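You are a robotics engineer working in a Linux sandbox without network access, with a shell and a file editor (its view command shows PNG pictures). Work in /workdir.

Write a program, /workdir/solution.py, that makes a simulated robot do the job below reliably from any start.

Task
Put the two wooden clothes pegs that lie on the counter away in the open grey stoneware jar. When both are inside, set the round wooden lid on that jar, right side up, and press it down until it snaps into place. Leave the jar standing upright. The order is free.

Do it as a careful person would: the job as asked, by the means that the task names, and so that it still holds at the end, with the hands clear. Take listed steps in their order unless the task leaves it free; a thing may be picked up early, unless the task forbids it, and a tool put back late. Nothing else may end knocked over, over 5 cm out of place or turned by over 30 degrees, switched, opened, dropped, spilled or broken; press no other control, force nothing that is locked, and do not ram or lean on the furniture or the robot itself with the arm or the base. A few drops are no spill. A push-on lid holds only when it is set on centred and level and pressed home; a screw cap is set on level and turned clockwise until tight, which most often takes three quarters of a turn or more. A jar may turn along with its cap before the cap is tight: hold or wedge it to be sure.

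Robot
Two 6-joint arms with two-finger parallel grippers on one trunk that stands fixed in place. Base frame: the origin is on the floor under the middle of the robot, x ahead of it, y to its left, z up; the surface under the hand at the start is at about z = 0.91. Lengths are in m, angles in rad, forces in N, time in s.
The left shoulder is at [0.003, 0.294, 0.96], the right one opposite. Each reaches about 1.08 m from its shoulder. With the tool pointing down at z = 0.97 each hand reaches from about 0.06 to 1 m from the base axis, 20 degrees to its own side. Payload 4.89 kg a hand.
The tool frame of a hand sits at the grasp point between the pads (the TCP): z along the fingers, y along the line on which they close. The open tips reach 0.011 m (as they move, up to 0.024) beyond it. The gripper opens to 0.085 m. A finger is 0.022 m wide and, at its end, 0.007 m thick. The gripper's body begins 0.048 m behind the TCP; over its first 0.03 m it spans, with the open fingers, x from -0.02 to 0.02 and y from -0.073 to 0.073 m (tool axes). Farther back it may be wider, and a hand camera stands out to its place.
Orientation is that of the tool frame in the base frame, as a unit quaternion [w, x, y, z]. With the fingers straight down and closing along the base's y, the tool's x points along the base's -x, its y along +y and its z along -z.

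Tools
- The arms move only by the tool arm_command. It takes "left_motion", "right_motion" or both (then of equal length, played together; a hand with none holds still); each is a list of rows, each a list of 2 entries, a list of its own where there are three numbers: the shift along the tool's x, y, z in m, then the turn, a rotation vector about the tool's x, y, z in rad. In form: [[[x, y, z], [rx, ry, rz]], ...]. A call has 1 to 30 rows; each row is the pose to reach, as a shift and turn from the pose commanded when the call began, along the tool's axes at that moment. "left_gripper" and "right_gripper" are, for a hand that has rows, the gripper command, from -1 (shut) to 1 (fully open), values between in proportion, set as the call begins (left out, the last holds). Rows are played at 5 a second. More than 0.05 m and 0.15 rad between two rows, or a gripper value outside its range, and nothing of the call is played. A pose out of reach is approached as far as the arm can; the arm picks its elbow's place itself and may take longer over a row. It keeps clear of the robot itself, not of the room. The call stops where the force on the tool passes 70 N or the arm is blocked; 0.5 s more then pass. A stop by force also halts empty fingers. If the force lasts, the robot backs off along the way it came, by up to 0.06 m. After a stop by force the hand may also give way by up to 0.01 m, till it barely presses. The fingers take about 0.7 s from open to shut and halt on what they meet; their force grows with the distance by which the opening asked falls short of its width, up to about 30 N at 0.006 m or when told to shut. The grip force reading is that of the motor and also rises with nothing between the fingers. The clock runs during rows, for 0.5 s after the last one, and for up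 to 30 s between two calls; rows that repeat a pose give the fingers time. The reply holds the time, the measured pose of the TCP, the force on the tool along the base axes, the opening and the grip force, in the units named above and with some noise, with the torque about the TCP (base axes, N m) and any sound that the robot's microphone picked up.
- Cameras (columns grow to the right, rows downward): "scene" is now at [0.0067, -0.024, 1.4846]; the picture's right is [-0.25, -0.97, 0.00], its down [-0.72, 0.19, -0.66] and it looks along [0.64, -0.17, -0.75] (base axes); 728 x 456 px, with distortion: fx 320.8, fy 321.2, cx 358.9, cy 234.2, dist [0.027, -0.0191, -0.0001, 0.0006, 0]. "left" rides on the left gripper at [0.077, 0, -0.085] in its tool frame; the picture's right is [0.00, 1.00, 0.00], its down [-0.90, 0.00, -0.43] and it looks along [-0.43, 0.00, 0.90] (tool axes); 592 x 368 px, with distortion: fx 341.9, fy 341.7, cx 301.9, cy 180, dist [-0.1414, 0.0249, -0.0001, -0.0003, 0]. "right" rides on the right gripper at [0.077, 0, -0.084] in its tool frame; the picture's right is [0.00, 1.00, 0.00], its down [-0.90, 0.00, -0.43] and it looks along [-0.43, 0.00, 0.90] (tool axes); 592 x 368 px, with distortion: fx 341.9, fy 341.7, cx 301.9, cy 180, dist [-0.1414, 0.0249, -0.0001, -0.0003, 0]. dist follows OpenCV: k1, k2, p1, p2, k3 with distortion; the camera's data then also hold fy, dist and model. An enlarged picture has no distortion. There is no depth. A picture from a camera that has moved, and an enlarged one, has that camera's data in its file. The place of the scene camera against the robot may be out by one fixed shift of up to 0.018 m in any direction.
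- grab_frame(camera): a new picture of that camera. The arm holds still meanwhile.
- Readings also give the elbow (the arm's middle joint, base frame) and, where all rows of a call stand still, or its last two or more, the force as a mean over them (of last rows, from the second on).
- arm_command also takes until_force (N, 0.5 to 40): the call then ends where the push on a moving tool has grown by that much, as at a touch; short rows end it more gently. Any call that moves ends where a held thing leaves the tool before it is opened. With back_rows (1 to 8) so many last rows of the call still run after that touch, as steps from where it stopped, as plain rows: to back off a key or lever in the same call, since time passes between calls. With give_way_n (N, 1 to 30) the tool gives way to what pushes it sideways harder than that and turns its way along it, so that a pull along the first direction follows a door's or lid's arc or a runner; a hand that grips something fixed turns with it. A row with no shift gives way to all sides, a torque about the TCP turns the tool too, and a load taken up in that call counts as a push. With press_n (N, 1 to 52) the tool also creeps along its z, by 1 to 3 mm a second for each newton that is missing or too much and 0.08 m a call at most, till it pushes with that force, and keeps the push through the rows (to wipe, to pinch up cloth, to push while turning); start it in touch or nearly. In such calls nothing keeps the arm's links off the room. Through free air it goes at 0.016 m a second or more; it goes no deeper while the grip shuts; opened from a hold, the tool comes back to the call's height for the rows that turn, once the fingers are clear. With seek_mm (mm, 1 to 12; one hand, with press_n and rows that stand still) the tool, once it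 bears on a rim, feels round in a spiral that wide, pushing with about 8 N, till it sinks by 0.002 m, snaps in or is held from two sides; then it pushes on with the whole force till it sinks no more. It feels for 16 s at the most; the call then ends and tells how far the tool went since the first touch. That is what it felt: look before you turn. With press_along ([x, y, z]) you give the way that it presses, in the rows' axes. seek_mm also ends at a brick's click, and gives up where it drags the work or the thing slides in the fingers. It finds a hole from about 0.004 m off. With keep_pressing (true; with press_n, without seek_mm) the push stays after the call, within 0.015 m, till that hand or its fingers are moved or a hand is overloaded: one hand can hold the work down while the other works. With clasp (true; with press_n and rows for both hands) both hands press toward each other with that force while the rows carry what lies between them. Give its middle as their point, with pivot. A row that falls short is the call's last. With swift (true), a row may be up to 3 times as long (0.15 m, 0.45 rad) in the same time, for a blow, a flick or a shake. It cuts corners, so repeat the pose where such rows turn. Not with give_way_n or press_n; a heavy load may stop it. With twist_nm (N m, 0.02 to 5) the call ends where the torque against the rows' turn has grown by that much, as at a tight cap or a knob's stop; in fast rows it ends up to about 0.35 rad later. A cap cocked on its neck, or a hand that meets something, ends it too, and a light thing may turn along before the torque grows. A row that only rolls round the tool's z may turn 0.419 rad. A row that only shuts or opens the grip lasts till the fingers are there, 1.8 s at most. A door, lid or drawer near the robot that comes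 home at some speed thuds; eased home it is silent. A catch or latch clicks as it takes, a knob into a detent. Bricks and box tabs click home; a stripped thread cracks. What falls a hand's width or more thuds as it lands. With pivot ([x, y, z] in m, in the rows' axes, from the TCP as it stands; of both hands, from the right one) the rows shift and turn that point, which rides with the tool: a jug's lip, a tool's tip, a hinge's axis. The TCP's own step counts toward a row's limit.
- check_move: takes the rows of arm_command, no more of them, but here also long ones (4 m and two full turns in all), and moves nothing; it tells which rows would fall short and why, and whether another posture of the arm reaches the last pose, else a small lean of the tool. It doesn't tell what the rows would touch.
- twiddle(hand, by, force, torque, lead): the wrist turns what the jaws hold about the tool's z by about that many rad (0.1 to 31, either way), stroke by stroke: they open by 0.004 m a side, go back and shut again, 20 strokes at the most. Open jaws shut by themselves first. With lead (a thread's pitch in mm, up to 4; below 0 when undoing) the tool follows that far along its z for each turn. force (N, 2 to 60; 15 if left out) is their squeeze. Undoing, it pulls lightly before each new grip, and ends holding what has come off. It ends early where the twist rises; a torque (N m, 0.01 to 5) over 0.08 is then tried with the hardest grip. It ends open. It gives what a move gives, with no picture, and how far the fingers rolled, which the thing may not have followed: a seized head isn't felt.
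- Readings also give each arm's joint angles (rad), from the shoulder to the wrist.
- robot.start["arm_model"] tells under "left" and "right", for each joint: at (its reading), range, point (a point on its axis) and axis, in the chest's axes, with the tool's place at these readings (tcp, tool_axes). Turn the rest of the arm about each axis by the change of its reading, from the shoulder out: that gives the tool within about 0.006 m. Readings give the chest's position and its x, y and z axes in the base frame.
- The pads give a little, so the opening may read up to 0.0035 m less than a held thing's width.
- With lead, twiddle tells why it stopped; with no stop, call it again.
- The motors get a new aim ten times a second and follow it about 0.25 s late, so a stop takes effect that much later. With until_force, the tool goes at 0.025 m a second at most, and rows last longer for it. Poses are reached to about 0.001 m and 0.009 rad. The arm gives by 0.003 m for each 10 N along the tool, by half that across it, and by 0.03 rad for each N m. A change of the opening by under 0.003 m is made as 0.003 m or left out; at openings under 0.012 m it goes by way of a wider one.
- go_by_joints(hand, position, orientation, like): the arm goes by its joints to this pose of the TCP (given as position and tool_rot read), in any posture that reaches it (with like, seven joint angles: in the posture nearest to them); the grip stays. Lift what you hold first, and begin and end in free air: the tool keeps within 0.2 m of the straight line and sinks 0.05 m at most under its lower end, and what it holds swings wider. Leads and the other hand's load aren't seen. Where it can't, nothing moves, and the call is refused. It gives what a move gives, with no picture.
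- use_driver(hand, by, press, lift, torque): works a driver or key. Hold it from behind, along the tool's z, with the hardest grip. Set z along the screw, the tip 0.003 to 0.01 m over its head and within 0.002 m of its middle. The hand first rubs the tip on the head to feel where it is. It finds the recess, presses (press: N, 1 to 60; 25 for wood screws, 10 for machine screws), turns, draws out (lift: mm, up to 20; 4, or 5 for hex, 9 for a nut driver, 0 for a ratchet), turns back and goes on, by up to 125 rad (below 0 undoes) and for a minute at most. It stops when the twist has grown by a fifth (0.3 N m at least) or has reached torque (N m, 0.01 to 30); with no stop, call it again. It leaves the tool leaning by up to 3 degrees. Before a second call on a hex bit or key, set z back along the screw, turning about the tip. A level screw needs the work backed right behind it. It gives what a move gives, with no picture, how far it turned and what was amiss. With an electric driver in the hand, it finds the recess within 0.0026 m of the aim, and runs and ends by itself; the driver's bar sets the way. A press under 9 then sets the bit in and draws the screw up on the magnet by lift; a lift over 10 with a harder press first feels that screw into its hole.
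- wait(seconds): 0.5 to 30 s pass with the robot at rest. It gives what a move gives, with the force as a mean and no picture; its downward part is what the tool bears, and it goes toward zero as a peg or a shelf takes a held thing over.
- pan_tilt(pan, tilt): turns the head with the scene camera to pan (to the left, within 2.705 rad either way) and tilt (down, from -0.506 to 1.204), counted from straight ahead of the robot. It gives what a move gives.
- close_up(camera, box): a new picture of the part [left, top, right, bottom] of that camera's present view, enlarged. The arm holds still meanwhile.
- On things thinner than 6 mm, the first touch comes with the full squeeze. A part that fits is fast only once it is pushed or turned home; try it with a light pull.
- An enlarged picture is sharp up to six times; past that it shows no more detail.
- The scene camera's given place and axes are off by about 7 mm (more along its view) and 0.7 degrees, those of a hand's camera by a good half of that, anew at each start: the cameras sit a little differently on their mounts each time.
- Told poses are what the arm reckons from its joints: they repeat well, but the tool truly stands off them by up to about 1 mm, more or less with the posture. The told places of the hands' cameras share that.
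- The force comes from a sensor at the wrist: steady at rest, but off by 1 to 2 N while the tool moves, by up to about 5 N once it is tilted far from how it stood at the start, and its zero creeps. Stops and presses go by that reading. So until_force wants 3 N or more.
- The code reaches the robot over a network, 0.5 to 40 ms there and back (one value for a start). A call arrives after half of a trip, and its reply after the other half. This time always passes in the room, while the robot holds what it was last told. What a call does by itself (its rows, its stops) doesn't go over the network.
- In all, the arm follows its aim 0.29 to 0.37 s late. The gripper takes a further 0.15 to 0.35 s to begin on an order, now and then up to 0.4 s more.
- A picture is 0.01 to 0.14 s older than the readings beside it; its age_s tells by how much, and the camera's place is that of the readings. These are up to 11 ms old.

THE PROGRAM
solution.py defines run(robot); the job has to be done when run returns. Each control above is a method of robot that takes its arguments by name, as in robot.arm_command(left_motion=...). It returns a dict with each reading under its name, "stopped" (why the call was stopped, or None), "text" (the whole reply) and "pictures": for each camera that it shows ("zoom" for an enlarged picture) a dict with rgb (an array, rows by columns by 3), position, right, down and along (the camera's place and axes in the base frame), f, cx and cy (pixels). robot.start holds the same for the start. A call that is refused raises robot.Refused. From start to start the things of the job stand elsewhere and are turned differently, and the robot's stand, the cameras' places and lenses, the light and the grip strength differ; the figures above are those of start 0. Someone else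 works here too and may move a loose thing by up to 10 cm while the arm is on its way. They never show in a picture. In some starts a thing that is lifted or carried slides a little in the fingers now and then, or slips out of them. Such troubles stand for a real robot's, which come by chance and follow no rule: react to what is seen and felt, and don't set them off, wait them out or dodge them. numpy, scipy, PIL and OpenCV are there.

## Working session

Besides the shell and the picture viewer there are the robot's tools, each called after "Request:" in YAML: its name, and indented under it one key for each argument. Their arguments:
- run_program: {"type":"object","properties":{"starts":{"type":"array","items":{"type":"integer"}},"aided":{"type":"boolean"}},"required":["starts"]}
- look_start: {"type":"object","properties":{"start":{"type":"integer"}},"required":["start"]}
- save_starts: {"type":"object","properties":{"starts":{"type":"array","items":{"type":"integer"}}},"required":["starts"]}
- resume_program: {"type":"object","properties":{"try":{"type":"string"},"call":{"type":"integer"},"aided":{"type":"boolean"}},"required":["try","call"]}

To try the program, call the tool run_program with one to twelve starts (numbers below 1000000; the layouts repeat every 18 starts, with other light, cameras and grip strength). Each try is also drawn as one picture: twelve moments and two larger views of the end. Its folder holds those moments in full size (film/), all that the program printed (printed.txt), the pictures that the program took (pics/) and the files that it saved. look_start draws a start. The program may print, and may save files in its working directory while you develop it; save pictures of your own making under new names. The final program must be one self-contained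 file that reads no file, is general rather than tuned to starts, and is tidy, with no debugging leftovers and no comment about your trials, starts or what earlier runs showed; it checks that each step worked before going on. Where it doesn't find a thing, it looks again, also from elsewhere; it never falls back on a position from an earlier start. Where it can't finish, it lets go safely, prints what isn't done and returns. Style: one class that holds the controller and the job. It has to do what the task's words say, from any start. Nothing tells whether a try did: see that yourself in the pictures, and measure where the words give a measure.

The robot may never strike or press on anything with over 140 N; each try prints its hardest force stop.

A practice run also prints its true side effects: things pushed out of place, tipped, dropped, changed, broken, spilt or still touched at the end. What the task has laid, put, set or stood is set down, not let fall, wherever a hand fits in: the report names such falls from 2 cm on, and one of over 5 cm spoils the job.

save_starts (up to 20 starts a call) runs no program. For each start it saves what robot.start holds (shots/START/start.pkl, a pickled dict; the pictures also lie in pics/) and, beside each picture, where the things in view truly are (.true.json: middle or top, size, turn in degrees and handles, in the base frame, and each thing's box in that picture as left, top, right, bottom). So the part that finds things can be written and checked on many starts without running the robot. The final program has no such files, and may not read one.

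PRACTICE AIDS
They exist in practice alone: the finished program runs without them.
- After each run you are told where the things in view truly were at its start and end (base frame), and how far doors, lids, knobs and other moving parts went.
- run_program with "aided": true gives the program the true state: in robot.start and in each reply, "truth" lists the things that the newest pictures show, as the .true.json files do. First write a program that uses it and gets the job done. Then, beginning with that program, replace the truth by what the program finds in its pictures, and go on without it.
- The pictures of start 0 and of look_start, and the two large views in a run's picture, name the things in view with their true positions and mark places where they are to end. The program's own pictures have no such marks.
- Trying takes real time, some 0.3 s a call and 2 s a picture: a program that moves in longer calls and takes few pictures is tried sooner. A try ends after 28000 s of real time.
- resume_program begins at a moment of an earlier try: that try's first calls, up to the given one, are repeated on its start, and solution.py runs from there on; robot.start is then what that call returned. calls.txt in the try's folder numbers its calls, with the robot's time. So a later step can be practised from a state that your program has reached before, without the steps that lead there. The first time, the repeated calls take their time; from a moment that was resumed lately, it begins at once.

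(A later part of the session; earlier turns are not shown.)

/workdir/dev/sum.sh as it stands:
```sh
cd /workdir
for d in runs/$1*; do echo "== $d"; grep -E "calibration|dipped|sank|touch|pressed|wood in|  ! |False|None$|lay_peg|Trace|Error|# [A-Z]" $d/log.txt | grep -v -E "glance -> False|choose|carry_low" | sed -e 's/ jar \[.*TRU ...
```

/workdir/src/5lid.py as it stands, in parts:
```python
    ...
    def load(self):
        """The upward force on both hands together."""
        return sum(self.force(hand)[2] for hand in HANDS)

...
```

Request:
run_program:
  starts: [1,5,6,7,8,9,10]
  aided: true

```text
start 1: the program ran to its end; ended at 184 s after 157 calls; force stops 1, the hardest at 84 N; side effects: none; picture: runs/016_start1/film.png
truly, at the start (base frame, m): clothes peg middle [0.501, 0.055, 0.915], turned 9.0 degrees; clothes peg middle [0.45, -0.24, 0.915], turned 31.0 degrees; stoneware jar middle [0.63, 0.074, 0.971], turned -102.0 degrees; lid middle [0.51, 0.25, 0.924], turned -90.0 degrees; clothes peg leg middle [0.45, -0.231, 0.915], turned to -0.0 degrees (shut 0.0, open 16.0); clothes peg leg middle [0.504, 0.063, 0.915], turned to -0.0 degrees (shut 0.0, open 16.0); rag middle [0.718, 0.332, 0.915], its own corners [[0.575, 0.409, 0.911], [0.674, 0.195, 0.911], [0.825, 0.239, 0.924], [0.636, 0.381, 0.914]], 61% lying open; radish seed pouch middle [0.82, 0.214, 0.973]; radish seed dish middle [0.73, -0.24, 0.933], turned -90.0 degrees
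truly, at the end (base frame, m): clothes peg middle [0.646, 0.081, 0.929], turned -40.0 degrees; stoneware jar top [0.63, 0.074, 0.914], turned -102.0 degrees; clothes peg middle [0.639, 0.079, 0.919], turned 46.0 degrees; stoneware jar middle [0.63, 0.074, 0.971], turned -102.0 degrees; clothes peg leg middle [0.654, 0.084, 0.928], turned to -0.0 degrees (shut 0.0, open 16.0); mesh lid middle [0.75, 0.0, 0.919], turned -90.0 degrees; clothes peg leg middle [0.637, 0.087, 0.919], turned to -0.0 degrees (shut 0.0, open 16.0); teaspoon middle [0.82, 0.1, 0.917], turned 38.0 degrees; radish seed pouch middle [0.82, 0.214, 0.973]; measuring cup middle [0.88, -0.135, 0.936], turned 10.0 degrees; pea seed pouch middle [0.97, 0.116, 0.973]; radish seed dish middle [0.73, -0.24, 0.933], turned -90.0 degrees; lid middle [0.51, 0.25, 0.924], turned -90.0 degrees; rag middle [0.718, 0.332, 0.915], its own corners [[0.575, 0.409, 0.911], [0.674, 0.195, 0.911], [0.825, 0.239, 0.924], [0.636, 0.381, 0.914]], 61% lying open; mason jar middle [0.95, 0.244, 0.996], turned -88.0 degrees
truly, parts that move: clothes peg leg turns from 0 (shut) to 16 (open) degrees: -0 at the start, -0 to -0 on the way, -0 at the end; clothes peg leg turns from 0 (shut) to 16 (open) degrees: -0 at the start, -0 to -0 on the way, -0 at the end; clothes peg leg turns from 0 (shut) to 16 (open) degrees: -0 at the start, -0 to -0 on the way, -0 at the end; kitchen scale tare button slides from 0 (shut) to 2 (open) mm: -0 at the start, -0 to -0 on the way, -0 at the end; seed cupboard drawer slides from 0 (shut) to 475 (open) mm: 0 at the start, 0 to 0 on the way, 0 at the end; clothes peg leg turns from 0 (shut) to 16 (open) degrees: -0 at the start, -0 to -0 on the way, -0 at the end; clothes peg leg turns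 from 0 (shut) to 16 (open) degrees: -0 at the start, -0 to -0 on the way, -0 at the end; clothes peg leg turns from 0 (shut) to 16 (open) degrees: -0 at the start, -0 to -0 on the way, -0 at the end
Not done: the two hands can't get at the lid. 2 of 2 pegs are in the jar; its lid isn't pressed home.

start 5: the program ran to its end; ended at 285 s after 226 calls; force stops 0; side effects: none; picture: runs/016_start5/film.png
truly, at the start (base frame, m): clothes peg middle [0.482, -0.072, 0.915], turned 76.0 degrees; clothes peg middle [0.355, -0.074, 0.915], turned 117.0 degrees; stoneware jar middle [0.588, 0.049, 0.971], turned 90.0 degrees; clothes peg leg middle [0.347, -0.074, 0.915], turned to -0.0 degrees (shut 0.0, open 16.0); lid middle [0.46, 0.2, 0.924], turned -90.0 degrees; clothes peg leg middle [0.475, -0.066, 0.915], turned to -0.0 degrees (shut 0.0, open 16.0); rag middle [0.668, 0.282, 0.915], its own corners [[0.525, 0.359, 0.911], [0.624, 0.145, 0.911], [0.775, 0.189, 0.924], [0.586, 0.331, 0.914]], 61% lying open; radish seed pouch middle [0.77, 0.164, 0.973]
truly, at the end (base frame, m): stoneware jar middle [0.588, 0.043, 0.971], turned 90.0 degrees; lid middle [0.588, 0.043, 1.036], turned -90.0 degrees; kitchen scale tare button middle [0.568, -0.521, 0.929], slid to -0.0 (shut 0.0, open 0.002); radish seed dish middle [0.68, -0.29, 0.933], turned -90.0 degrees; rag middle [0.668, 0.282, 0.915], its own corners [[0.525, 0.359, 0.911], [0.624, 0.145, 0.911], [0.775, 0.189, 0.924], [0.586, 0.331, 0.914]], 61% lying open; kitchen scale middle [0.65, -0.46, 0.919], turned -86.0 degrees
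truly, parts that move: clothes peg leg turns from 0 (shut) to 16 (open) degrees: -0 at the start, -0 to -0 on the way, -0 at the end; clothes peg leg turns from 0 (shut) to 16 (open) degrees: -0 at the start, -0 to -0 on the way, -0 at the end; kitchen scale tare button slides from 0 (shut) to 2 (open) mm: -0 at the start, -0 to -0 on the way, -0 at the end; seed cupboard drawer slides from 0 (shut) to 475 (open) mm: 0 at the start, 0 to 0 on the way, 0 at the end; right crockery cupboard door turns from 0 (shut) to 108 (open) degrees: 0 at the start, 0 to 0 on the way, 0 at the end; clothes peg leg turns from 0 (shut) to 16 (open) degrees: -0 at the start, -0 to -0 on the way, -0 at the end; clothes peg leg turns from 0 (shut) to 16 (open) degrees: -0 at the start, -0 to -0 on the way, -0 at the end; clothes peg leg turns from 0 (shut) to 16 (open) degrees: -0 at the start, -0 to -0 on the way, -0 at the end
Done: both pegs are in the jar and its lid has snapped into place.

start 6: the program ran to its end; ended at 281 s after 229 calls; force stops 0; side effects: none; picture: runs/016_start6/film.png
truly, at the start (base frame, m): clothes peg middle [0.36, -0.109, 0.915], turned -60.0 degrees; clothes peg middle [0.257, -0.216, 0.915], turned -114.0 degrees; stoneware jar middle [0.558, -0.018, 0.971], turned 31.0 degrees; clothes peg leg middle [0.369, -0.109, 0.915], turned to -0.0 degrees (shut 0.0, open 16.0); lid middle [0.46, 0.15, 0.924], turned -90.0 degrees; clothes peg leg middle [0.262, -0.223, 0.915], turned to -0.0 degrees (shut 0.0, open 16.0); radish seed dish middle [0.68, -0.34, 0.933], turned -90.0 degrees; mesh lid middle [0.7, -0.1, 0.919], turned -90.0 degrees
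truly, at the end (base frame, m): stoneware jar middle [0.558, -0.023, 0.971], turned 30.0 degrees; lid middle [0.558, -0.023, 1.036], turned -88.0 degrees; radish seed dish middle [0.68, -0.34, 0.933], turned -90.0 degrees; kitchen scale tare button middle [0.568, -0.571, 0.929], slid to -0.0 (shut 0.0, open 0.002)
truly, parts that move: clothes peg leg turns from 0 (shut) to 16 (open) degrees: -0 at the start, -0 to -0 on the way, -0 at the end; clothes peg leg turns from 0 (shut) to 16 (open) degrees: -0 at the start, -0 to -0 on the way, -0 at the end; clothes peg leg turns from 0 (shut) to 16 (open) degrees: -0 at the start, -0 to -0 on the way, -0 at the end; seed cupboard drawer slides from 0 (shut) to 475 (open) mm: 0 at the start, 0 to 0 on the way, 0 at the end; clothes peg leg turns from 0 (shut) to 16 (open) degrees: -0 at the start, -0 to -0 on the way, -0 at the end; clothes peg leg turns from 0 (shut) to 16 (open) degrees: -0 at the start, -0 to -0 on the way, -0 at the end; clothes peg leg turns from 0 (shut) to 16 (open) degrees: -0 at the start, -0 to -0 on the way, -0 at the end; clothes peg leg turns from 0 (shut) to 16 (open) degrees: -0 at the start, -0 to -0 on the way, -0 at the end
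Done: both pegs are in the jar and its lid has snapped into place.

start 7: the program ran to its end; ended at 346 s after 279 calls; force stops 0; side effects: none; picture: runs/016_start7/film.png
truly, at the start (base frame, m): clothes peg middle [0.386, -0.013, 0.915], turned -127.0 degrees; clothes peg middle [0.403, -0.293, 0.915], turned -8.0 degrees; stoneware jar middle [0.571, -0.014, 0.971], turned -122.0 degrees; lid middle [0.46, 0.15, 0.924], turned -90.0 degrees; clothes peg leg middle [0.389, -0.021, 0.915], turned to -0.0 degrees (shut 0.0, open 16.0); clothes peg leg middle [0.409, -0.286, 0.915], turned to -0.0 degrees (shut 0.0, open 16.0)
truly, at the end (base frame, m): stoneware jar middle [0.572, -0.019, 0.971], turned -124.0 degrees; lid middle [0.572, -0.019, 1.036], turned -91.0 degrees; radish seed dish middle [0.68, -0.34, 0.933], turned -90.0 degrees; kitchen scale tare button middle [0.568, -0.571, 0.929], slid to -0.0 (shut 0.0, open 0.002)
truly, parts that move: clothes peg leg turns from 0 (shut) to 16 (open) degrees: -0 at the start, -0 to -0 on the way, -0 at the end; clothes peg leg turns from 0 (shut) to 16 (open) degrees: -0 at the start, -0 to -0 on the way, -0 at the end; clothes peg leg turns from 0 (shut) to 16 (open) degrees: -0 at the start, -0 to -0 on the way, -0 at the end; seed cupboard drawer slides from 0 (shut) to 475 (open) mm: 0 at the start, 0 to 0 on the way, 0 at the end; kitchen scale tare button slides from 0 (shut) to 2 (open) mm: -0 at the start, -0 to -0 on the way, -0 at the end; clothes peg leg turns from 0 (shut) to 16 (open) degrees: -0 at the start, -0 to -0 on the way, -0 at the end; clothes peg leg turns from 0 (shut) to 16 (open) degrees: -0 at the start, -0 to -0 on the way, -0 at the end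; clothes peg leg turns from 0 (shut) to 16 (open) degrees: -0 at the start, -0 to -0 on the way, -0 at the end
Done: both pegs are in the jar and its lid has snapped into place.

start 8: the program ran to its end; ended at 322 s after 265 calls; force stops 0; side effects: none; picture: runs/016_start8/film.png
truly, at the start (base frame, m): clothes peg middle [0.398, 0.08, 0.915], turned -74.0 degrees; clothes peg middle [0.378, -0.031, 0.915], turned -176.0 degrees; stoneware jar middle [0.56, -0.03, 0.971], turned -104.0 degrees; clothes peg leg middle [0.374, -0.039, 0.915], turned to -0.0 degrees (shut 0.0, open 16.0); lid middle [0.46, 0.2, 0.924], turned -90.0 degrees; clothes peg leg middle [0.407, 0.078, 0.915], turned to -0.0 degrees (shut 0.0, open 16.0)
truly, at the end (base frame, m): stoneware jar middle [0.562, -0.034, 0.971], turned -106.0 degrees; lid middle [0.562, -0.034, 1.036], turned -89.0 degrees; kitchen scale tare button middle [0.568, -0.521, 0.929], slid to -0.0 (shut 0.0, open 0.002); radish seed dish middle [0.68, -0.29, 0.933], turned -90.0 degrees; kitchen scale middle [0.65, -0.46, 0.919], turned -86.0 degrees; rag middle [0.668, 0.282, 0.915], its own corners [[0.525, 0.359, 0.911], [0.624, 0.145, 0.911], [0.775, 0.189, 0.924], [0.586, 0.331, 0.914]], 61% lying open
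truly, parts that move: clothes peg leg turns from 0 (shut) to 16 (open) degrees: -0 at the start, -0 to -0 on the way, -0 at the end; clothes peg leg turns from 0 (shut) to 16 (open) degrees: -0 at the start, -0 to -0 on the way, -0 at the end; kitchen scale tare button slides from 0 (shut) to 2 (open) mm: -0 at the start, -0 to -0 on the way, -0 at the end; clothes peg leg turns from 0 (shut) to 16 (open) degrees: -0 at the start, -0 to -0 on the way, -0 at the end; seed cupboard drawer slides from 0 (shut) to 475 (open) mm: 0 at the start, 0 to 0 on the way, 0 at the end; right crockery cupboard door turns from 0 (shut) to 108 (open) degrees: 0 at the start, 0 to 0 on the way, 0 at the end; clothes peg leg turns from 0 (shut) to 16 (open) degrees: -0 at the start, -0 to -0 on the way, -0 at the end; clothes peg leg turns from 0 (shut) to 16 (open) degrees: -0 at the start, -0 to -0 on the way, -0 at the end
Done: both pegs are in the jar and its lid has snapped into place.

start 9: the program ran to its end; ended at 291 s after 225 calls; force stops 0; side effects: none; picture: runs/016_start9/film.png
truly, at the start (base frame, m): clothes peg middle [0.316, -0.19, 0.915], turned -38.0 degrees; clothes peg middle [0.335, -0.383, 0.915], turned -155.0 degrees; stoneware jar middle [0.572, -0.028, 0.971], turned 122.0 degrees; clothes peg leg middle [0.324, -0.187, 0.915], turned to -0.0 degrees (shut 0.0, open 16.0); lid middle [0.46, 0.2, 0.924], turned -90.0 degrees; clothes peg leg middle [0.335, -0.391, 0.915], turned to -0.0 degrees (shut 0.0, open 16.0)
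truly, at the end (base frame, m): stoneware jar middle [0.574, -0.032, 0.971], turned 119.0 degrees; lid middle [0.574, -0.032, 1.036], turned -89.0 degrees; kitchen scale tare button middle [0.568, -0.521, 0.929], slid to -0.0 (shut 0.0, open 0.002); radish seed dish middle [0.68, -0.29, 0.933], turned -90.0 degrees; kitchen scale middle [0.65, -0.46, 0.919], turned -86.0 degrees; rag middle [0.668, 0.282, 0.915], its own corners [[0.525, 0.359, 0.911], [0.624, 0.145, 0.911], [0.775, 0.189, 0.924], [0.586, 0.331, 0.914]], 61% lying open
truly, parts that move: clothes peg leg turns from 0 (shut) to 16 (open) degrees: -0 at the start, -0 to -0 on the way, -0 at the end; clothes peg leg turns from 0 (shut) to 16 (open) degrees: -0 at the start, -0 to -0 on the way, -0 at the end; kitchen scale tare button slides from 0 (shut) to 2 (open) mm: -0 at the start, -0 to -0 on the way, -0 at the end; clothes peg leg turns from 0 (shut) to 16 (open) degrees: -0 at the start, -0 to -0 on the way, -0 at the end; seed cupboard drawer slides from 0 (shut) to 475 (open) mm: 0 at the start, 0 to 0 on the way, 0 at the end; clothes peg leg turns from 0 (shut) to 16 (open) degrees: -0 at the start, -0 to -0 on the way, -0 at the end; clothes peg leg turns from 0 (shut) to 16 (open) degrees: -0 at the start, -0 to -0 on the way, -0 at the end; clothes peg leg turns from 0 (shut) to 16 (open) degrees: -0 at the start, -0 to -0 on the way, -0 at the end
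Done: both pegs are in the jar and its lid has snapped into place.

start 10: the program ran to its end; ended at 274 s after 220 calls; force stops 0; side effects: none; picture: runs/016_start10/film.png
truly, at the start (base frame, m): clothes peg middle [0.341, -0.185, 0.915], turned 135.0 degrees; clothes peg middle [0.309, -0.268, 0.915], turned 21.0 degrees; stoneware jar middle [0.558, -0.081, 0.971], turned -53.0 degrees; lid middle [0.46, 0.15, 0.924], turned -90.0 degrees; clothes peg leg middle [0.332, -0.188, 0.915], turned to -0.0 degrees (shut 0.0, open 16.0); clothes peg leg middle [0.311, -0.259, 0.915], turned to -0.0 degrees (shut 0.0, open 16.0)
truly, at the end (base frame, m): stoneware jar middle [0.559, -0.087, 0.971], turned -53.0 degrees; lid middle [0.559, -0.087, 1.036], turned -91.0 degrees; radish seed dish middle [0.68, -0.34, 0.933], turned -90.0 degrees; kitchen scale tare button middle [0.568, -0.571, 0.929], slid to -0.0 (shut 0.0, open 0.002)
truly, parts that move: clothes peg leg turns from 0 (shut) to 16 (open) degrees: -0 at the start, -0 to -0 on the way, -0 at the end; clothes peg leg turns from 0 (shut) to 16 (open) degrees: -0 at the start, -0 to -0 on the way, -0 at the end; seed cupboard drawer slides from 0 (shut) to 475 (open) mm: 0 at the start, 0 to 0 on the way, 0 at the end; kitchen scale tare button slides from 0 (shut) to 2 (open) mm: -0 at the start, -0 to -0 on the way, -0 at the end; clothes peg leg turns from 0 (shut) to 16 (open) degrees: -0 at the start, -0 to -0 on the way, -0 at the end; clothes peg leg turns from 0 (shut) to 16 (open) degrees: -0 at the start, -0 to -0 on the way, -0 at the end; clothes peg leg turns from 0 (shut) to 16 (open) degrees: -0 at the start, -0 to -0 on the way, -0 at the end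; clothes peg leg turns from 0 (shut) to 16 (open) degrees: -0 at the start, -0 to -0 on the way, -0 at the end
Done: both pegs are in the jar and its lid has snapped into place.
```

```bash
cd /workdir; sh dev/sum.sh 016
```

```text
== runs/016_start1
[15 20s] # calibration right [ 0.6302 0.0735 0.0025 -0.0026 -0.0027] 2 0.0002
[49 69s] # wood in jar True 1.0262
[73 101s] lay_peg_handy -> None T: peg [0.432, -0.123, 0.915] y20 t0 | jar [0.63, 0.074, 0.971] y-102 t0 | lid [0.51, 0.25, 0.924] y-90 t0
[109 149s] # wood in jar True 1.6775
[113 152s] ! 11 (right hand): the force on the tool passed its limit at 8 0.0848 0.0853
[134 164s] # calibration left [ 0.6308 0.0749 0.0026 0.0039 -0.0061] 2 0.0002
== runs/016_start10
[19 22s] # calibration right [ 0.5583 -0.0811 0.0036 0.0043 -0.0084] 3 0.0002
[41 48s] ! 4 (right hand): the held thing left the tool; the commanded 0.0851 0.0000
[42 50s] lay_peg_handy -> None T: peg [0.341, -0.185, 0.915] y135 t0 | peg [0.25, -0.245, 0.913] y4 t90 | jar [0.558, -0.081, 0.971] y-53 t0
[78 96s] # wood in jar True 0.9237
[98 122s] ! 3 (right hand): the held thing left the tool; the commanded 0.0851 0.0000
[98 122s] take_peg right -> False T: peg [0.556, -0.071, 0.919] y83 t0 | peg [0.251, -0.246, 0.913] y5 t90 | jar [0.558, -0.081, 0.971] y-53
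[125 159s] ! 12 (right hand): touch 0.0851 0.0100
[134 168s] # wood in jar True 1.8425
[148 180s] # calibration left [ 0.559 -0.0807 -0.0003 -0.004 -0.0058] 2 0.0001
[194 238s] # dipped 0.0161 12.4000
[200 248s] # sank 0.0005 0.0235 11.1500
[215 267s] ! 4 (right hand): touch snap 0.0851 0.0303
[215 267s] # touch 0.0013
[216 269s] # pressed 0.0006 ['snap']
== runs/016_start5
[19 23s] # calibration right [ 0.5886 0.0477 0.0024 0.0011 -0.0028] 3 0.0003
[55 69s] # wood in jar True 1.0237
[77 96s] ! 8 (right hand): the held thing left the tool; the commanded 0.0852 0.0000
[78 97s] lay_peg_handy -> None T: peg [0.438, -0.119, 0.915] y26 t0 | peg [0.579, 0.058, 0.924] y88 t90 | jar [0.588, 0.049, 0.971] y90 t0 |
[100 124s] take_peg right -> False T: peg [0.354, -0.083, 0.915] y-9 t0 | peg [0.579, 0.058, 0.924] y88 t90 | jar [0.588, 0.049, 0.971] y90 
[100 124s] lay_peg_handy -> None T: peg [0.354, -0.083, 0.915] y-9 t0 | peg [0.579, 0.058, 0.924] y88 t90 | jar [0.588, 0.049, 0.971] y90 t0
[129 162s] ! 13 (right hand): touch 0.0852 0.0108
[138 172s] # wood in jar True 1.7125
[153 192s] # calibration left [ 0.5883 0.0496 -0.0002 0.005 0.0004] 3 0.0007
[197 245s] # dipped 0.0136 11.6408
[205 257s] # sank 0.0031 0.0241 11.7510
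[220 276s] ! 4 (right hand): touch 0.0852 0.0305
[220 276s] # touch 0.0023
[221 279s] ! snap 0.0852 0.0343
[221 279s] # pressed 0.0004 ['snap']
[222 280s] ! 3 (right hand): the held thing left the tool; the commanded 0.0852 0.0305
== runs/016_start6
[19 21s] # calibration right [ 0.56 -0.0202 -0.0018 0.0048 -0.0015] 3 0.0003
[54 70s] # wood in jar True 1.0525
[74 93s] take_peg right -> False T: peg [0.552, -0.027, 0.924] y-75 t90 | peg [0.277, -0.303, 0.915] y-85 t0 | jar [0.558, -0.018, 0.971] y3
[74 93s] lay_peg_handy -> None T: peg [0.552, -0.027, 0.924] y-75 t90 | peg [0.277, -0.303, 0.915] y-85 t0 | jar [0.558, -0.018, 0.971] y31 
[107 125s] lay_peg_handy -> None T: peg [0.552, -0.027, 0.924] y-75 t90 | peg [0.455, -0.162, 0.915] y-50 t0 | jar [0.558, -0.018, 0.971] y3
[133 159s] ! 12 (right hand): touch 0.0853 0.0109
[142 169s] # wood in jar True 2.0012
[157 188s] # calibration left [ 0.5591 -0.0197 0.0034 -0.0005 -0.0028] 3 0.0003
[202 243s] # dipped 0.0153 12.5886
[209 254s] # sank 0.0018 0.0240 12.5843
[224 273s] ! 4 (right hand): touch 0.0853 0.0303
[224 273s] # touch 0.0015
[225 275s] ! snap 0.0853 0.0309
[225 275s] # pressed 0.0002 ['snap']
== runs/016_start7
[19 20s] # calibration right [ 0.5726 -0.0152 0.0027 -0.0012 -0.0094] 3 0.0002
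[41 48s] ! 6 (right hand): the held thing left the tool; the commanded thud 0.0851 0.0000
[41 48s] hang_peg_into_jar right -> False T: peg [0.386, -0.013, 0.915] y-127 t0 | peg [0.531, -0.139, 0.925] y-119 t133 | jar [0.571, -0.01
[46 53s] # wood in jar False 0.0000
[80 101s] # wood in jar True 1.1475
[99 124s] take_peg right -> False T: peg [0.354, 0.078, 0.915] y-164 t0 | peg [0.578, -0.027, 0.919] y-90 t180 | jar [0.571, -0.014, 0.971] 
[126 156s] # calibration left [ 0.5729 -0.0147 0.0003 0.0056 -0.0016] 3 0.0004
[129 157s] take_peg left -> False T: peg [0.354, 0.078, 0.915] y-164 t0 | peg [0.578, -0.027, 0.919] y-90 t180 | jar [0.571, -0.014, 0.971] 
[163 196s] lay_peg_handy -> None T: peg [0.418, -0.121, 0.915] y-50 t0 | peg [0.578, -0.027, 0.919] y-90 t180 | jar [0.571, -0.014, 0.971] y
[190 235s] ! 12 (right hand): touch 0.0340 0.0106
[199 244s] # wood in jar True 1.9412
[250 305s] # dipped 0.0137 12.3262
[259 318s] # sank 0.0036 0.0246 10.8126
[274 336s] ! 4 (right hand): touch 0.0851 0.0304
[274 336s] # touch 0.0016
[275 339s] ! snap 0.0851 0.0290
[275 339s] # pressed 0.0003 ['thud', 'snap']
== runs/016_start8
[19 21s] # calibration right [ 0.5607 -0.0307 -0.0068 -0.0045 0.0039] 3 0.0003
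[42 54s] ! 9 (right hand): the held thing left the tool; the commanded thud 0.0851 0.0000
[42 54s] hang_peg_into_jar right -> False T: peg [0.498, 0.086, 0.923] y-134 t54 | peg [0.378, -0.031, 0.915] y-176 t0 | jar [0.56, -0.03, 0
[47 58s] # wood in jar False 0.0000
[81 104s] # wood in jar True 1.0325
[109 131s] # calibration left [ 0.561 -0.0296 0.0095 -0.0001 -0.0094] 3 0.0004
[112 133s] take_peg left -> False T: peg [0.378, -0.031, 0.915] y-176 t0 | jar [0.56, -0.03, 0.971] y-104 t0 | lid [0.46, 0.2, 0.924] y-90 t
[149 170s] lay_peg_handy -> None T: peg [0.457, -0.162, 0.915] y-50 t0 | jar [0.56, -0.03, 0.971] y-104 t0 | lid [0.46, 0.2, 0.924] y-90 t0
[176 209s] ! 12 (right hand): touch 0.0336 0.0109
[185 218s] # wood in jar True 2.1212
[238 283s] # dipped 0.0153 10.2500
[245 295s] # sank 0.0018 0.0249 10.7500
[260 313s] ! 4 (right hand): touch 0.0851 0.0305
[260 313s] # touch 0.0018
[261 316s] ! snap 0.0851 0.0269
[261 316s] # pressed 0.0007 ['thud', 'snap']
== runs/016_start9
[19 21s] # calibration right [ 0.5719 -0.0271 0.0029 0.0033 -0.0025] 3 0.0002
[38 47s] take_peg right -> False T: peg [0.29, -0.175, 0.915] y-48 t0 | peg [0.335, -0.383, 0.915] y-155 t0 | jar [0.572, -0.028, 0.971] y12
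[75 94s] # wood in jar True 1.0112
[102 130s] lay_peg_handy -> None T: peg [0.571, -0.046, 0.917] y-35 t90 | peg [0.419, -0.163, 0.915] y-50 t0 | jar [0.572, -0.028, 0.971] y1
[136 174s] # wood in jar True 2.0600
[151 193s] # calibration left [ 0.5725 -0.0272 -0.0018 -0.002 -0.0027] 3 0.0002
[197 251s] # dipped 0.0149 12.9500
[205 264s] # sank 0.0024 0.0246 12.1500
[220 283s] ! 4 (right hand): touch 0.0852 0.0296
[220 283s] # touch 0.0019
[221 285s] ! snap 0.0852 0.0300
[221 285s] # pressed 0.0006 ['snap']
```

```bash
cd /workdir && sed -n '/^\[109 /,$p' runs/016_start1/log.txt | cut -c1-130 | uniq -f2 | head -40; python3 - <<'E'
import pickle
for n,r in pickle.load(open('runs/016_start1/calls.pkl','rb')):
    if 106<=n<=116 or n>150: print(n,*[(r[h+'_position'],r[h+'_joint angles'],r[h+'_wrist_force']) for h in ('left','right')],r['stopped'])
E
```

```text
[109 149s] see_jar -> (array([0.6301, 0.0736, 1.032 ]), 0.05541877245147251)
[109 149s] count_stowed -> 1.6775
[109 149s] find_jar right -> None jar [0.6301 0.0736 1.032 ] lid [0.508  0.244  0.9375] TRUE peg [0.646, 0.081, 0.929] y-40 t16 | 
[109 149s]   # wood in jar True 1.6775
[110 149s]    check (row 11: the arm would meet the other arm; short by 0.036 m and 0.035 
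[111 149s]    check (row 14: the arm would meet the other arm; short by 0.016 m and 0.017 
[113 152s]    ! stopped in row 11 (right hand): the force on the tool passed its limit at 8  0.0848 0.0853
[120 159s] see_jar -> (array([0.633, 0.072, 1.032]), 0.05388893834320385)
[121 159s]    check (row 6: the arm would meet the other arm; short by 0.004 m and 0.087 r
[122 159s]    check (row 23: the arm would meet the other arm; short by 0.036 m and 0.052 
[126 164s] see_jar -> (array([0.6337, 0.0772, 1.032 ]), 0.053971595966343544)
[127 164s]    check (row 18: the arm would meet the other arm; short by 0.003 m and 0.087 
[128 164s]    check (row 26: joint 6 at its end (1 is at the shoulder); short by 0.002 m a
[129 164s]    check (row 19: the arm would meet the other arm; short by 0.002 m and 0.087 
[130 164s]    check (row 23: joint 6 at its end (1 is at the shoulder); short by 0.001 m a
[131 164s]    check (row 19: the arm would meet the other arm; short by 0.003 m and 0.157 
[132 164s]    check (row 22: joint 6 at its end (1 is at the shoulder); short by 0.001 m a
[133 164s]    check (row 18: the arm would meet the other arm; short by 0.003 m and 0.192 
[134 164s]    check (row 20: joint 6 at its end (1 is at the shoulder); short by 0.001 m a
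[134 164s]   # calibration left [ 0.6308  0.0749  0.0026  0.0039 -0.0061] 2 0.0002
[134 164s] find_jar left -> None jar [0.6308 0.0749 1.032 ] lid [0.508  0.244  0.9375] TRUE peg [0.646, 0.081, 0.929] y-40 t16 | p
[138 167s] see_lid -> [0.5096 0.2506 0.9394]
[138 167s] find_lid -> None jar [0.6308 0.0749 1.032 ] lid [0.5096 0.2506 0.9394] TRUE peg [0.646, 0.081, 0.929] y-40 t16 | peg [0
[157 184s] cpu 9.7087
107 ([0.4199, 0.3299, 1.28], [-0.124, -0.274, 0.0, 1.443, 1.169, 1.571, -0.119], [-0.1, -0.1, 0.3]) ([0.6713, 0.0487, 1.1476], [0.403, 0.988, 0.0, 0.04, 0.848, 1.335, 0.904], [0.4, 0.0, -0.8]) None
108 ([0.42, 0.3299, 1.28], [-0.124, -0.274, 0.0, 1.443, 1.169, 1.571, -0.119], [0.1, -0.3, 0.4]) ([0.6713, 0.049, 1.1472], [0.405, 0.988, 0.0, 0.038, 0.846, 1.335, 0.904], [0.4, 0.0, -0.9]) None
113 ([0.6531, 0.1071, 1.1577], [0.213, 0.496, 0.0, 0.881, 1.204, 1.375, 0.641], [-2.7, 1.6, 2.6]) ([0.6826, 0.0285, 1.1341], [0.356, 1.007, 0.0, 0.038, 0.801, 1.279, 0.913], [4.5, -2.2, -1.8]) stopped in row 11 (right hand): the force on the tool passed its limit at 84 N (the readings are from after the stop) (hand on the other arm); the commanded pose is now the measured one
115 ([0.4177, 0.3265, 1.2879], [-0.11, -0.255, 0.0, 1.403, 1.129, 1.578, 0.356], [0.3, -0.4, 0.3]) ([0.6841, 0.0309, 1.1351], [0.367, 0.995, 0.0, 0.061, 0.836, 1.307, 0.908], [1.2, -0.3, -0.9]) None
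152 ([0.5657, 0.2934, 1.1399], [-0.14, 0.325, 0.0, 1.176, 0.927, 1.312, 0.417], [0.1, -1.8, 1.2]) ([0.6844, 0.0305, 1.1353], [0.367, 0.997, 0.0, 0.058, 0.834, 1.307, 0.908], [1.0, -0.7, -0.1]) None
154 ([0.492, 0.323, 1.1419], [-0.422, -0.236, 0.0, 1.841, 1.426, 0.997, 1.288], [-2.4, 0.4, 2.0]) ([0.6842, 0.0307, 1.1353], [0.367, 0.997, 0.0, 0.058, 0.834, 1.307, 0.909], [1.2, -0.4, -0.4]) None
155 ([0.4921, 0.3229, 1.1483], [-0.421, -0.236, 0.0, 1.826, 1.408, 0.997, 1.288], [-2.9, 0.1, 1.1]) ([0.6843, 0.0306, 1.1353], [0.367, 0.995, 0.0, 0.058, 0.834, 1.307, 0.909], [1.0, -0.4, -0.6]) None
157 ([0.4182, 0.3272, 1.2877], [-0.108, -0.255, 0.0, 1.405, 1.131, 1.583, 1.655], [0.8, 0.0, 0.1]) ([0.6842, 0.0306, 1.1353], [0.367, 0.995, 0.0, 0.058, 0.834, 1.307, 0.909], [0.6, -0.5, -0.3]) None
```

View /workdir/runs/016_start1/film.png

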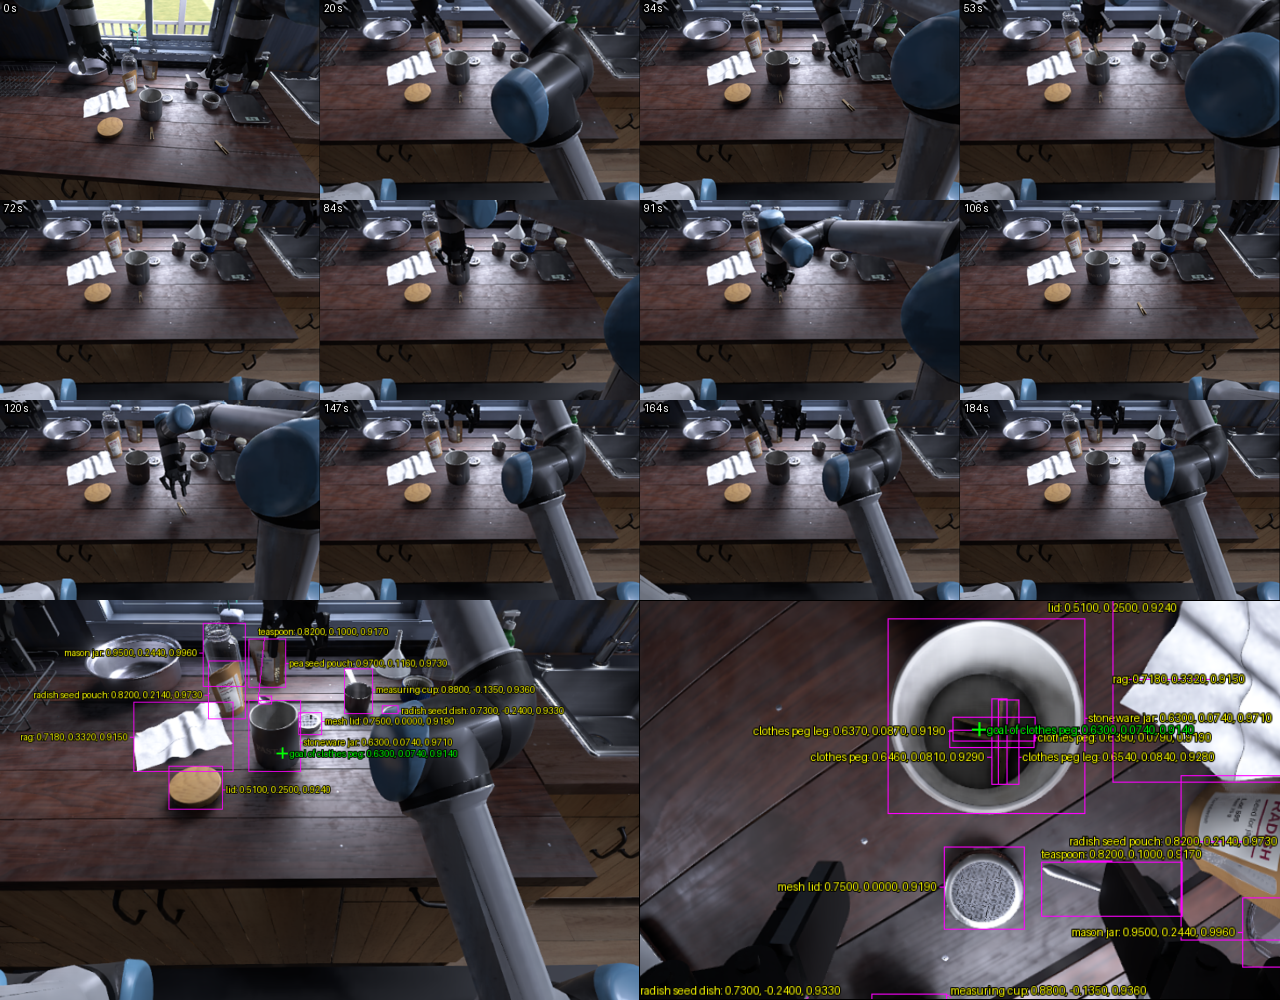

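```bash
cd /workdir && python3 - <<'E'
import pickle
for s,a,b in ((10,38,43),(10,96,99),(5,74,79),(7,38,43),(8,38,44)):
  print('start',s)
  for n,r in pickle.load(open(f'runs/016_start{s}/calls.pkl','rb')):
    if a<=n<=b: print(' ',n,r['clock'],r['right_position'],r['right_grip_width'],r['right_finger_force'],r['right_wrist_force'],(r['stopped'] or '')[11:17],[(t['centre'],t['yaw'],t['tilt']) for t in r['truth'] if t['name']=='clothes peg' and abs(t['centre'][1]-r['right_position'][1])<0.09])
E
```

```text
start 10
  38 45.7 [0.3062, -0.2634, 0.9349] 0.0133 22.3 [0.0, 0.8, 0.4]  [([0.341, -0.185, 0.915], 135.0, 0), ([0.309, -0.266, 0.915], 20.0, 0)]
  39 47.0 [0.3065, -0.2633, 0.9489] 0.0133 21.7 [0.4, 0.5, 0.0]  [([0.341, -0.185, 0.915], 135.0, 0), ([0.309, -0.266, 0.929], 20.0, 0)]
  41 48.4 [0.3064, -0.2634, 1.0947] 0.0 15.9 [0.1, -0.2, -0.1] row 4  [([0.341, -0.185, 0.915], 135.0, 0), ([0.25, -0.245, 0.913], 4.0, 90)]
  42 49.7 [0.3063, -0.2634, 1.0948] 0.034 0.0 [0.2, 0.2, -0.1]  [([0.341, -0.185, 0.915], 135.0, 0), ([0.25, -0.245, 0.913], 4.0, 90)]
  43 50.8 [0.3061, -0.2634, 1.1417] 0.034 0.0 [0.3, 0.5, -0.2]  [([0.341, -0.185, 0.915], 135.0, 0), ([0.25, -0.245, 0.913], 4.0, 90)]
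start 10
  96 119.2 [0.2907, -0.2422, 0.9356] 0.034 0.0 [-0.3, -1.4, 0.6]  [([0.25, -0.245, 0.913], 4.0, 90)]
  97 120.5 [0.2908, -0.2424, 0.9353] 0.01 21.6 [-0.5, -1.1, 0.6]  [([0.25, -0.244, 0.913], 2.0, 88)]
  98 122.0 [0.2905, -0.2422, 0.9496] 0.0 17.7 [-0.1, -1.3, 0.2] row 3  [([0.251, -0.246, 0.913], 5.0, 90)]
  99 124.0 [0.2906, -0.2425, 1.1421] 0.0 17.8 [-0.3, -1.3, 0.4]  [([0.251, -0.246, 0.913], 5.0, 90)]
start 5
  74 91.8 [0.4778, -0.0722, 0.9358] 0.0132 25.2 [0.2, 0.1, 0.8]  [([0.481, -0.072, 0.915], 75.0, 0)]
  75 93.0 [0.4787, -0.0722, 0.9498] 0.0132 25.1 [-0.2, 0.2, -0.7]  [([0.482, -0.072, 0.929], 75.0, 0)]
  77 95.5 [0.4386, -0.1199, 0.9495] 0.0 19.8 [0.1, 0.5, 0.2] row 8  [([0.438, -0.119, 0.915], 26.0, 0)]
  78 97.0 [0.4386, -0.1199, 0.9495] 0.0341 0.1 [0.2, 0.3, 0.0]  [([0.438, -0.119, 0.915], 26.0, 0)]
  79 99.1 [0.4384, -0.1199, 1.1418] 0.0341 0.1 [0.1, -0.2, -0.8]  [([0.438, -0.119, 0.915], 26.0, 0)]
start 7
  38 44.9 [0.4471, -0.2961, 0.9353] 0.0109 27.2 [-0.8, -0.3, -0.8]  [([0.403, -0.293, 0.915], -9.0, 0)]
  39 46.1 [0.4467, -0.2959, 0.9496] 0.0109 26.4 [-1.8, -1.0, -1.6]  [([0.403, -0.293, 0.929], -9.0, 0)]
  41 47.9 [0.4587, -0.272, 1.1424] 0.0 21.6 [-0.6, -1.5, -0.6] row 6  []
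  42 49.3 [0.4587, -0.2717, 1.1424] 0.0851 0.0 [-1.0, -1.2, -0.5]  []
start 8
  38 49.3 [0.4139, 0.0408, 0.9354] 0.0344 0.0 [1.9, 0.1, 4.4]  [([0.398, 0.08, 0.915], -74.0, 0), ([0.378, -0.031, 0.915], -176.0, 0)]
  39 50.8 [0.4138, 0.0407, 0.9354] 0.0109 33.3 [1.9, 0.4, 4.5]  [([0.399, 0.08, 0.915], -74.0, 0), ([0.378, -0.031, 0.915], -176.0, 0)]
  40 52.0 [0.4137, 0.0406, 0.9492] 0.0104 34.0 [1.7, 0.1, 3.5]  [([0.399, 0.078, 0.919], -74.0, 5), ([0.378, -0.031, 0.915], -176.0, 0)]
  42 54.2 [0.4623, 0.0151, 1.1432] 0.0 27.5 [0.9, 0.8, 2.7] row 9  [([0.498, 0.086, 0.923], -134.0, 54), ([0.378, -0.031, 0.915], -176.0, 0)]
  43 55.8 [0.4623, 0.0152, 1.1432] 0.0851 0.5 [1.0, 0.8, 3.0]  [([0.493, 0.094, 0.915], -133.0, 0), ([0.378, -0.031, 0.915], -176.0, 0)]
```

```bash
cd /workdir && sed -n '/^\[81 /,/^\[149 /p' runs/016_start8/log.txt | cut -c1-140 | tail -n +5 | head -32; echo; sed -n '/^\[126 /,/^\[142 /p' runs/016_start7/log.txt | cut -c1-140 | head -14; grep -h "check" runs/01[56]*/log.txt | sed 's/.*row [0-9]*: //; s/; short.*//' | sort | uniq -c
```

```text
[84 106s] glance -> False
[88 111s]   # peg fit [ 0.3783 -0.0351  0.0684] [-0.9504396819905535, -0.625995365517693]
[88 111s]   # peg fit [ 0.2339 -0.1051  4.6293] [-0.5174362725846242, -0.5300087639977855]
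[88 111s] find_peg -> (array([ 0.3783, -0.0351,  0.91  ]), 0.06843703195528938) jar [ 0.5606 -0.0308  1.032 ] lid [0.454  0.196  0.9375] TRU
[89 111s]    check (row 18: joint 6 at its end (1 is at the shoulder); short by 0.002 m a
[90 111s]    check (row 17: joint 6 at its end (1 is at the shoulder); short by 0.001 m a
[91 111s]    check (row 18: joint 6 at its end (1 is at the shoulder); short by 0.002 m a
[92 111s]    check (row 17: joint 6 at its end (1 is at the shoulder); short by 0.001 m a
[96 115s] choose_grasp -> ('left', (-0.023, 0.0, 0.8726646259971648, 0.034))
[100 119s] see_jar -> (array([ 0.567 , -0.0296,  1.032 ]), 0.05258449826881821)
[104 124s] see_jar -> (array([ 0.5614, -0.0355,  1.032 ]), 0.05268725165884132)
[109 131s] see_jar -> (array([ 0.5609, -0.0238,  1.032 ]), 0.05275941391128111)
[109 131s]   # calibration left [ 0.561  -0.0296  0.0095 -0.0001 -0.0094] 3 0.0004
[109 131s] find_jar left -> None jar [ 0.561  -0.0296  1.032 ] lid [0.454  0.196  0.9375] TRUE peg [0.378, -0.031, 0.915] y-176 t0 | jar [0.
[111 133s]    check (row 20: joint 6 at its end (1 is at the shoulder); short by 0.004 m a
[112 133s]    check (row 18: joint 6 at its end (1 is at the shoulder); short by 0.002 m a
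[112 133s] take_peg left -> False jar [ 0.561  -0.0296  1.032 ] lid [0.454  0.196  0.9375] TRUE peg [0.378, -0.031, 0.915] y-176 t0 | jar [0
[115 136s] glance -> False
[119 140s]   # peg fit [ 0.3784 -0.0355  0.0688] [-0.946744256439144, -0.6253071902857869]
[119 140s]   # peg fit [ 0.2329 -0.1044  1.5056] [-0.5368472169697865, -0.5236783323686103]
[119 140s] find_peg -> (array([ 0.3784, -0.0355,  0.91  ]), 0.06875561550353648) jar [ 0.561  -0.0296  1.032 ] lid [0.454  0.196  0.9375] TR
[120 140s]    check (row 18: joint 6 at its end (1 is at the shoulder); short by 0.002 m a
[121 140s]    check (row 17: joint 6 at its end (1 is at the shoulder); short by 0.001 m a
[122 140s]    check (row 18: joint 6 at its end (1 is at the shoulder); short by 0.004 m a
[123 140s]    check (row 17: joint 6 at its end (1 is at the shoulder); short by 0.001 m a
[127 145s]    check (row 19: joint 6 at its end (1 is at the shoulder); short by 0.008 m a
[128 145s]    check (row 18: joint 6 at its end (1 is at the shoulder); short by 0.002 m a
[129 145s]    check (row 19: joint 6 at its end (1 is at the shoulder); short by 0.009 m a
[130 145s]    check (row 18: joint 6 at its end (1 is at the shoulder); short by 0.002 m a
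[130 145s] choose_grasp -> None
[131 145s]    check (row 18: joint 6 at its end (1 is at the shoulder); short by 0.004 m a
[132 145s]    check (row 18: joint 6 at its end (1 is at the shoulder); short by 0.001 m a

[126 156s] see_jar -> (array([ 0.5786, -0.0149,  1.032 ]), 0.055117221685090444)
[126 156s]   # calibration left [ 0.5729 -0.0147  0.0003  0.0056 -0.0016] 3 0.0004
[126 156s] find_jar left -> None jar [ 0.5729 -0.0147  1.032 ] lid [0.457  0.145  0.9375] TRUE peg [0.354, 0.078, 0.915] y-164 t0 | peg [0.5
[128 157s]    check (row 21: joint 6 at its end (1 is at the shoulder); short by 0.005 m a
[129 157s]    check (row 19: joint 6 at its end (1 is at the shoulder); short by 0.002 m a
[129 157s] take_peg left -> False jar [ 0.5729 -0.0147  1.032 ] lid [0.457  0.145  0.9375] TRUE peg [0.354, 0.078, 0.915] y-164 t0 | peg [0.
[132 160s] glance -> False
[136 165s]   # peg fit [0.3568 0.0736 0.2645] [-0.9238156381387437, -0.6300916591030945]
[136 165s]   # peg fit [0.4748 0.1    3.4809] [-0.3628750616285249, -0.3779628803086547]
[136 165s]   # peg fit [0.4256 0.1196 2.4052] [-0.3870469456973477, -0.3838856142631377]
[136 165s]   # peg fit [0.4172 0.1479 1.7443] [-0.3797638986991861, -0.3626034715511534]
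[136 165s] find_peg -> (array([0.3568, 0.0736, 0.91  ]), 0.26445835995744105) jar [ 0.5729 -0.0147  1.032 ] lid [0.457  0.145  0.9375] TRUE 
[137 165s]    check (row 16: joint 6 at its end (1 is at the shoulder); short by 0.002 m a
[138 165s]    check (row 16: joint 6 at its end (1 is at the shoulder); short by 0.002 m a
     35 joint 6 at its end (1 is at the shoulder)
      8 the arm would meet the other arm
     10 the arm would meet the robot's body
```

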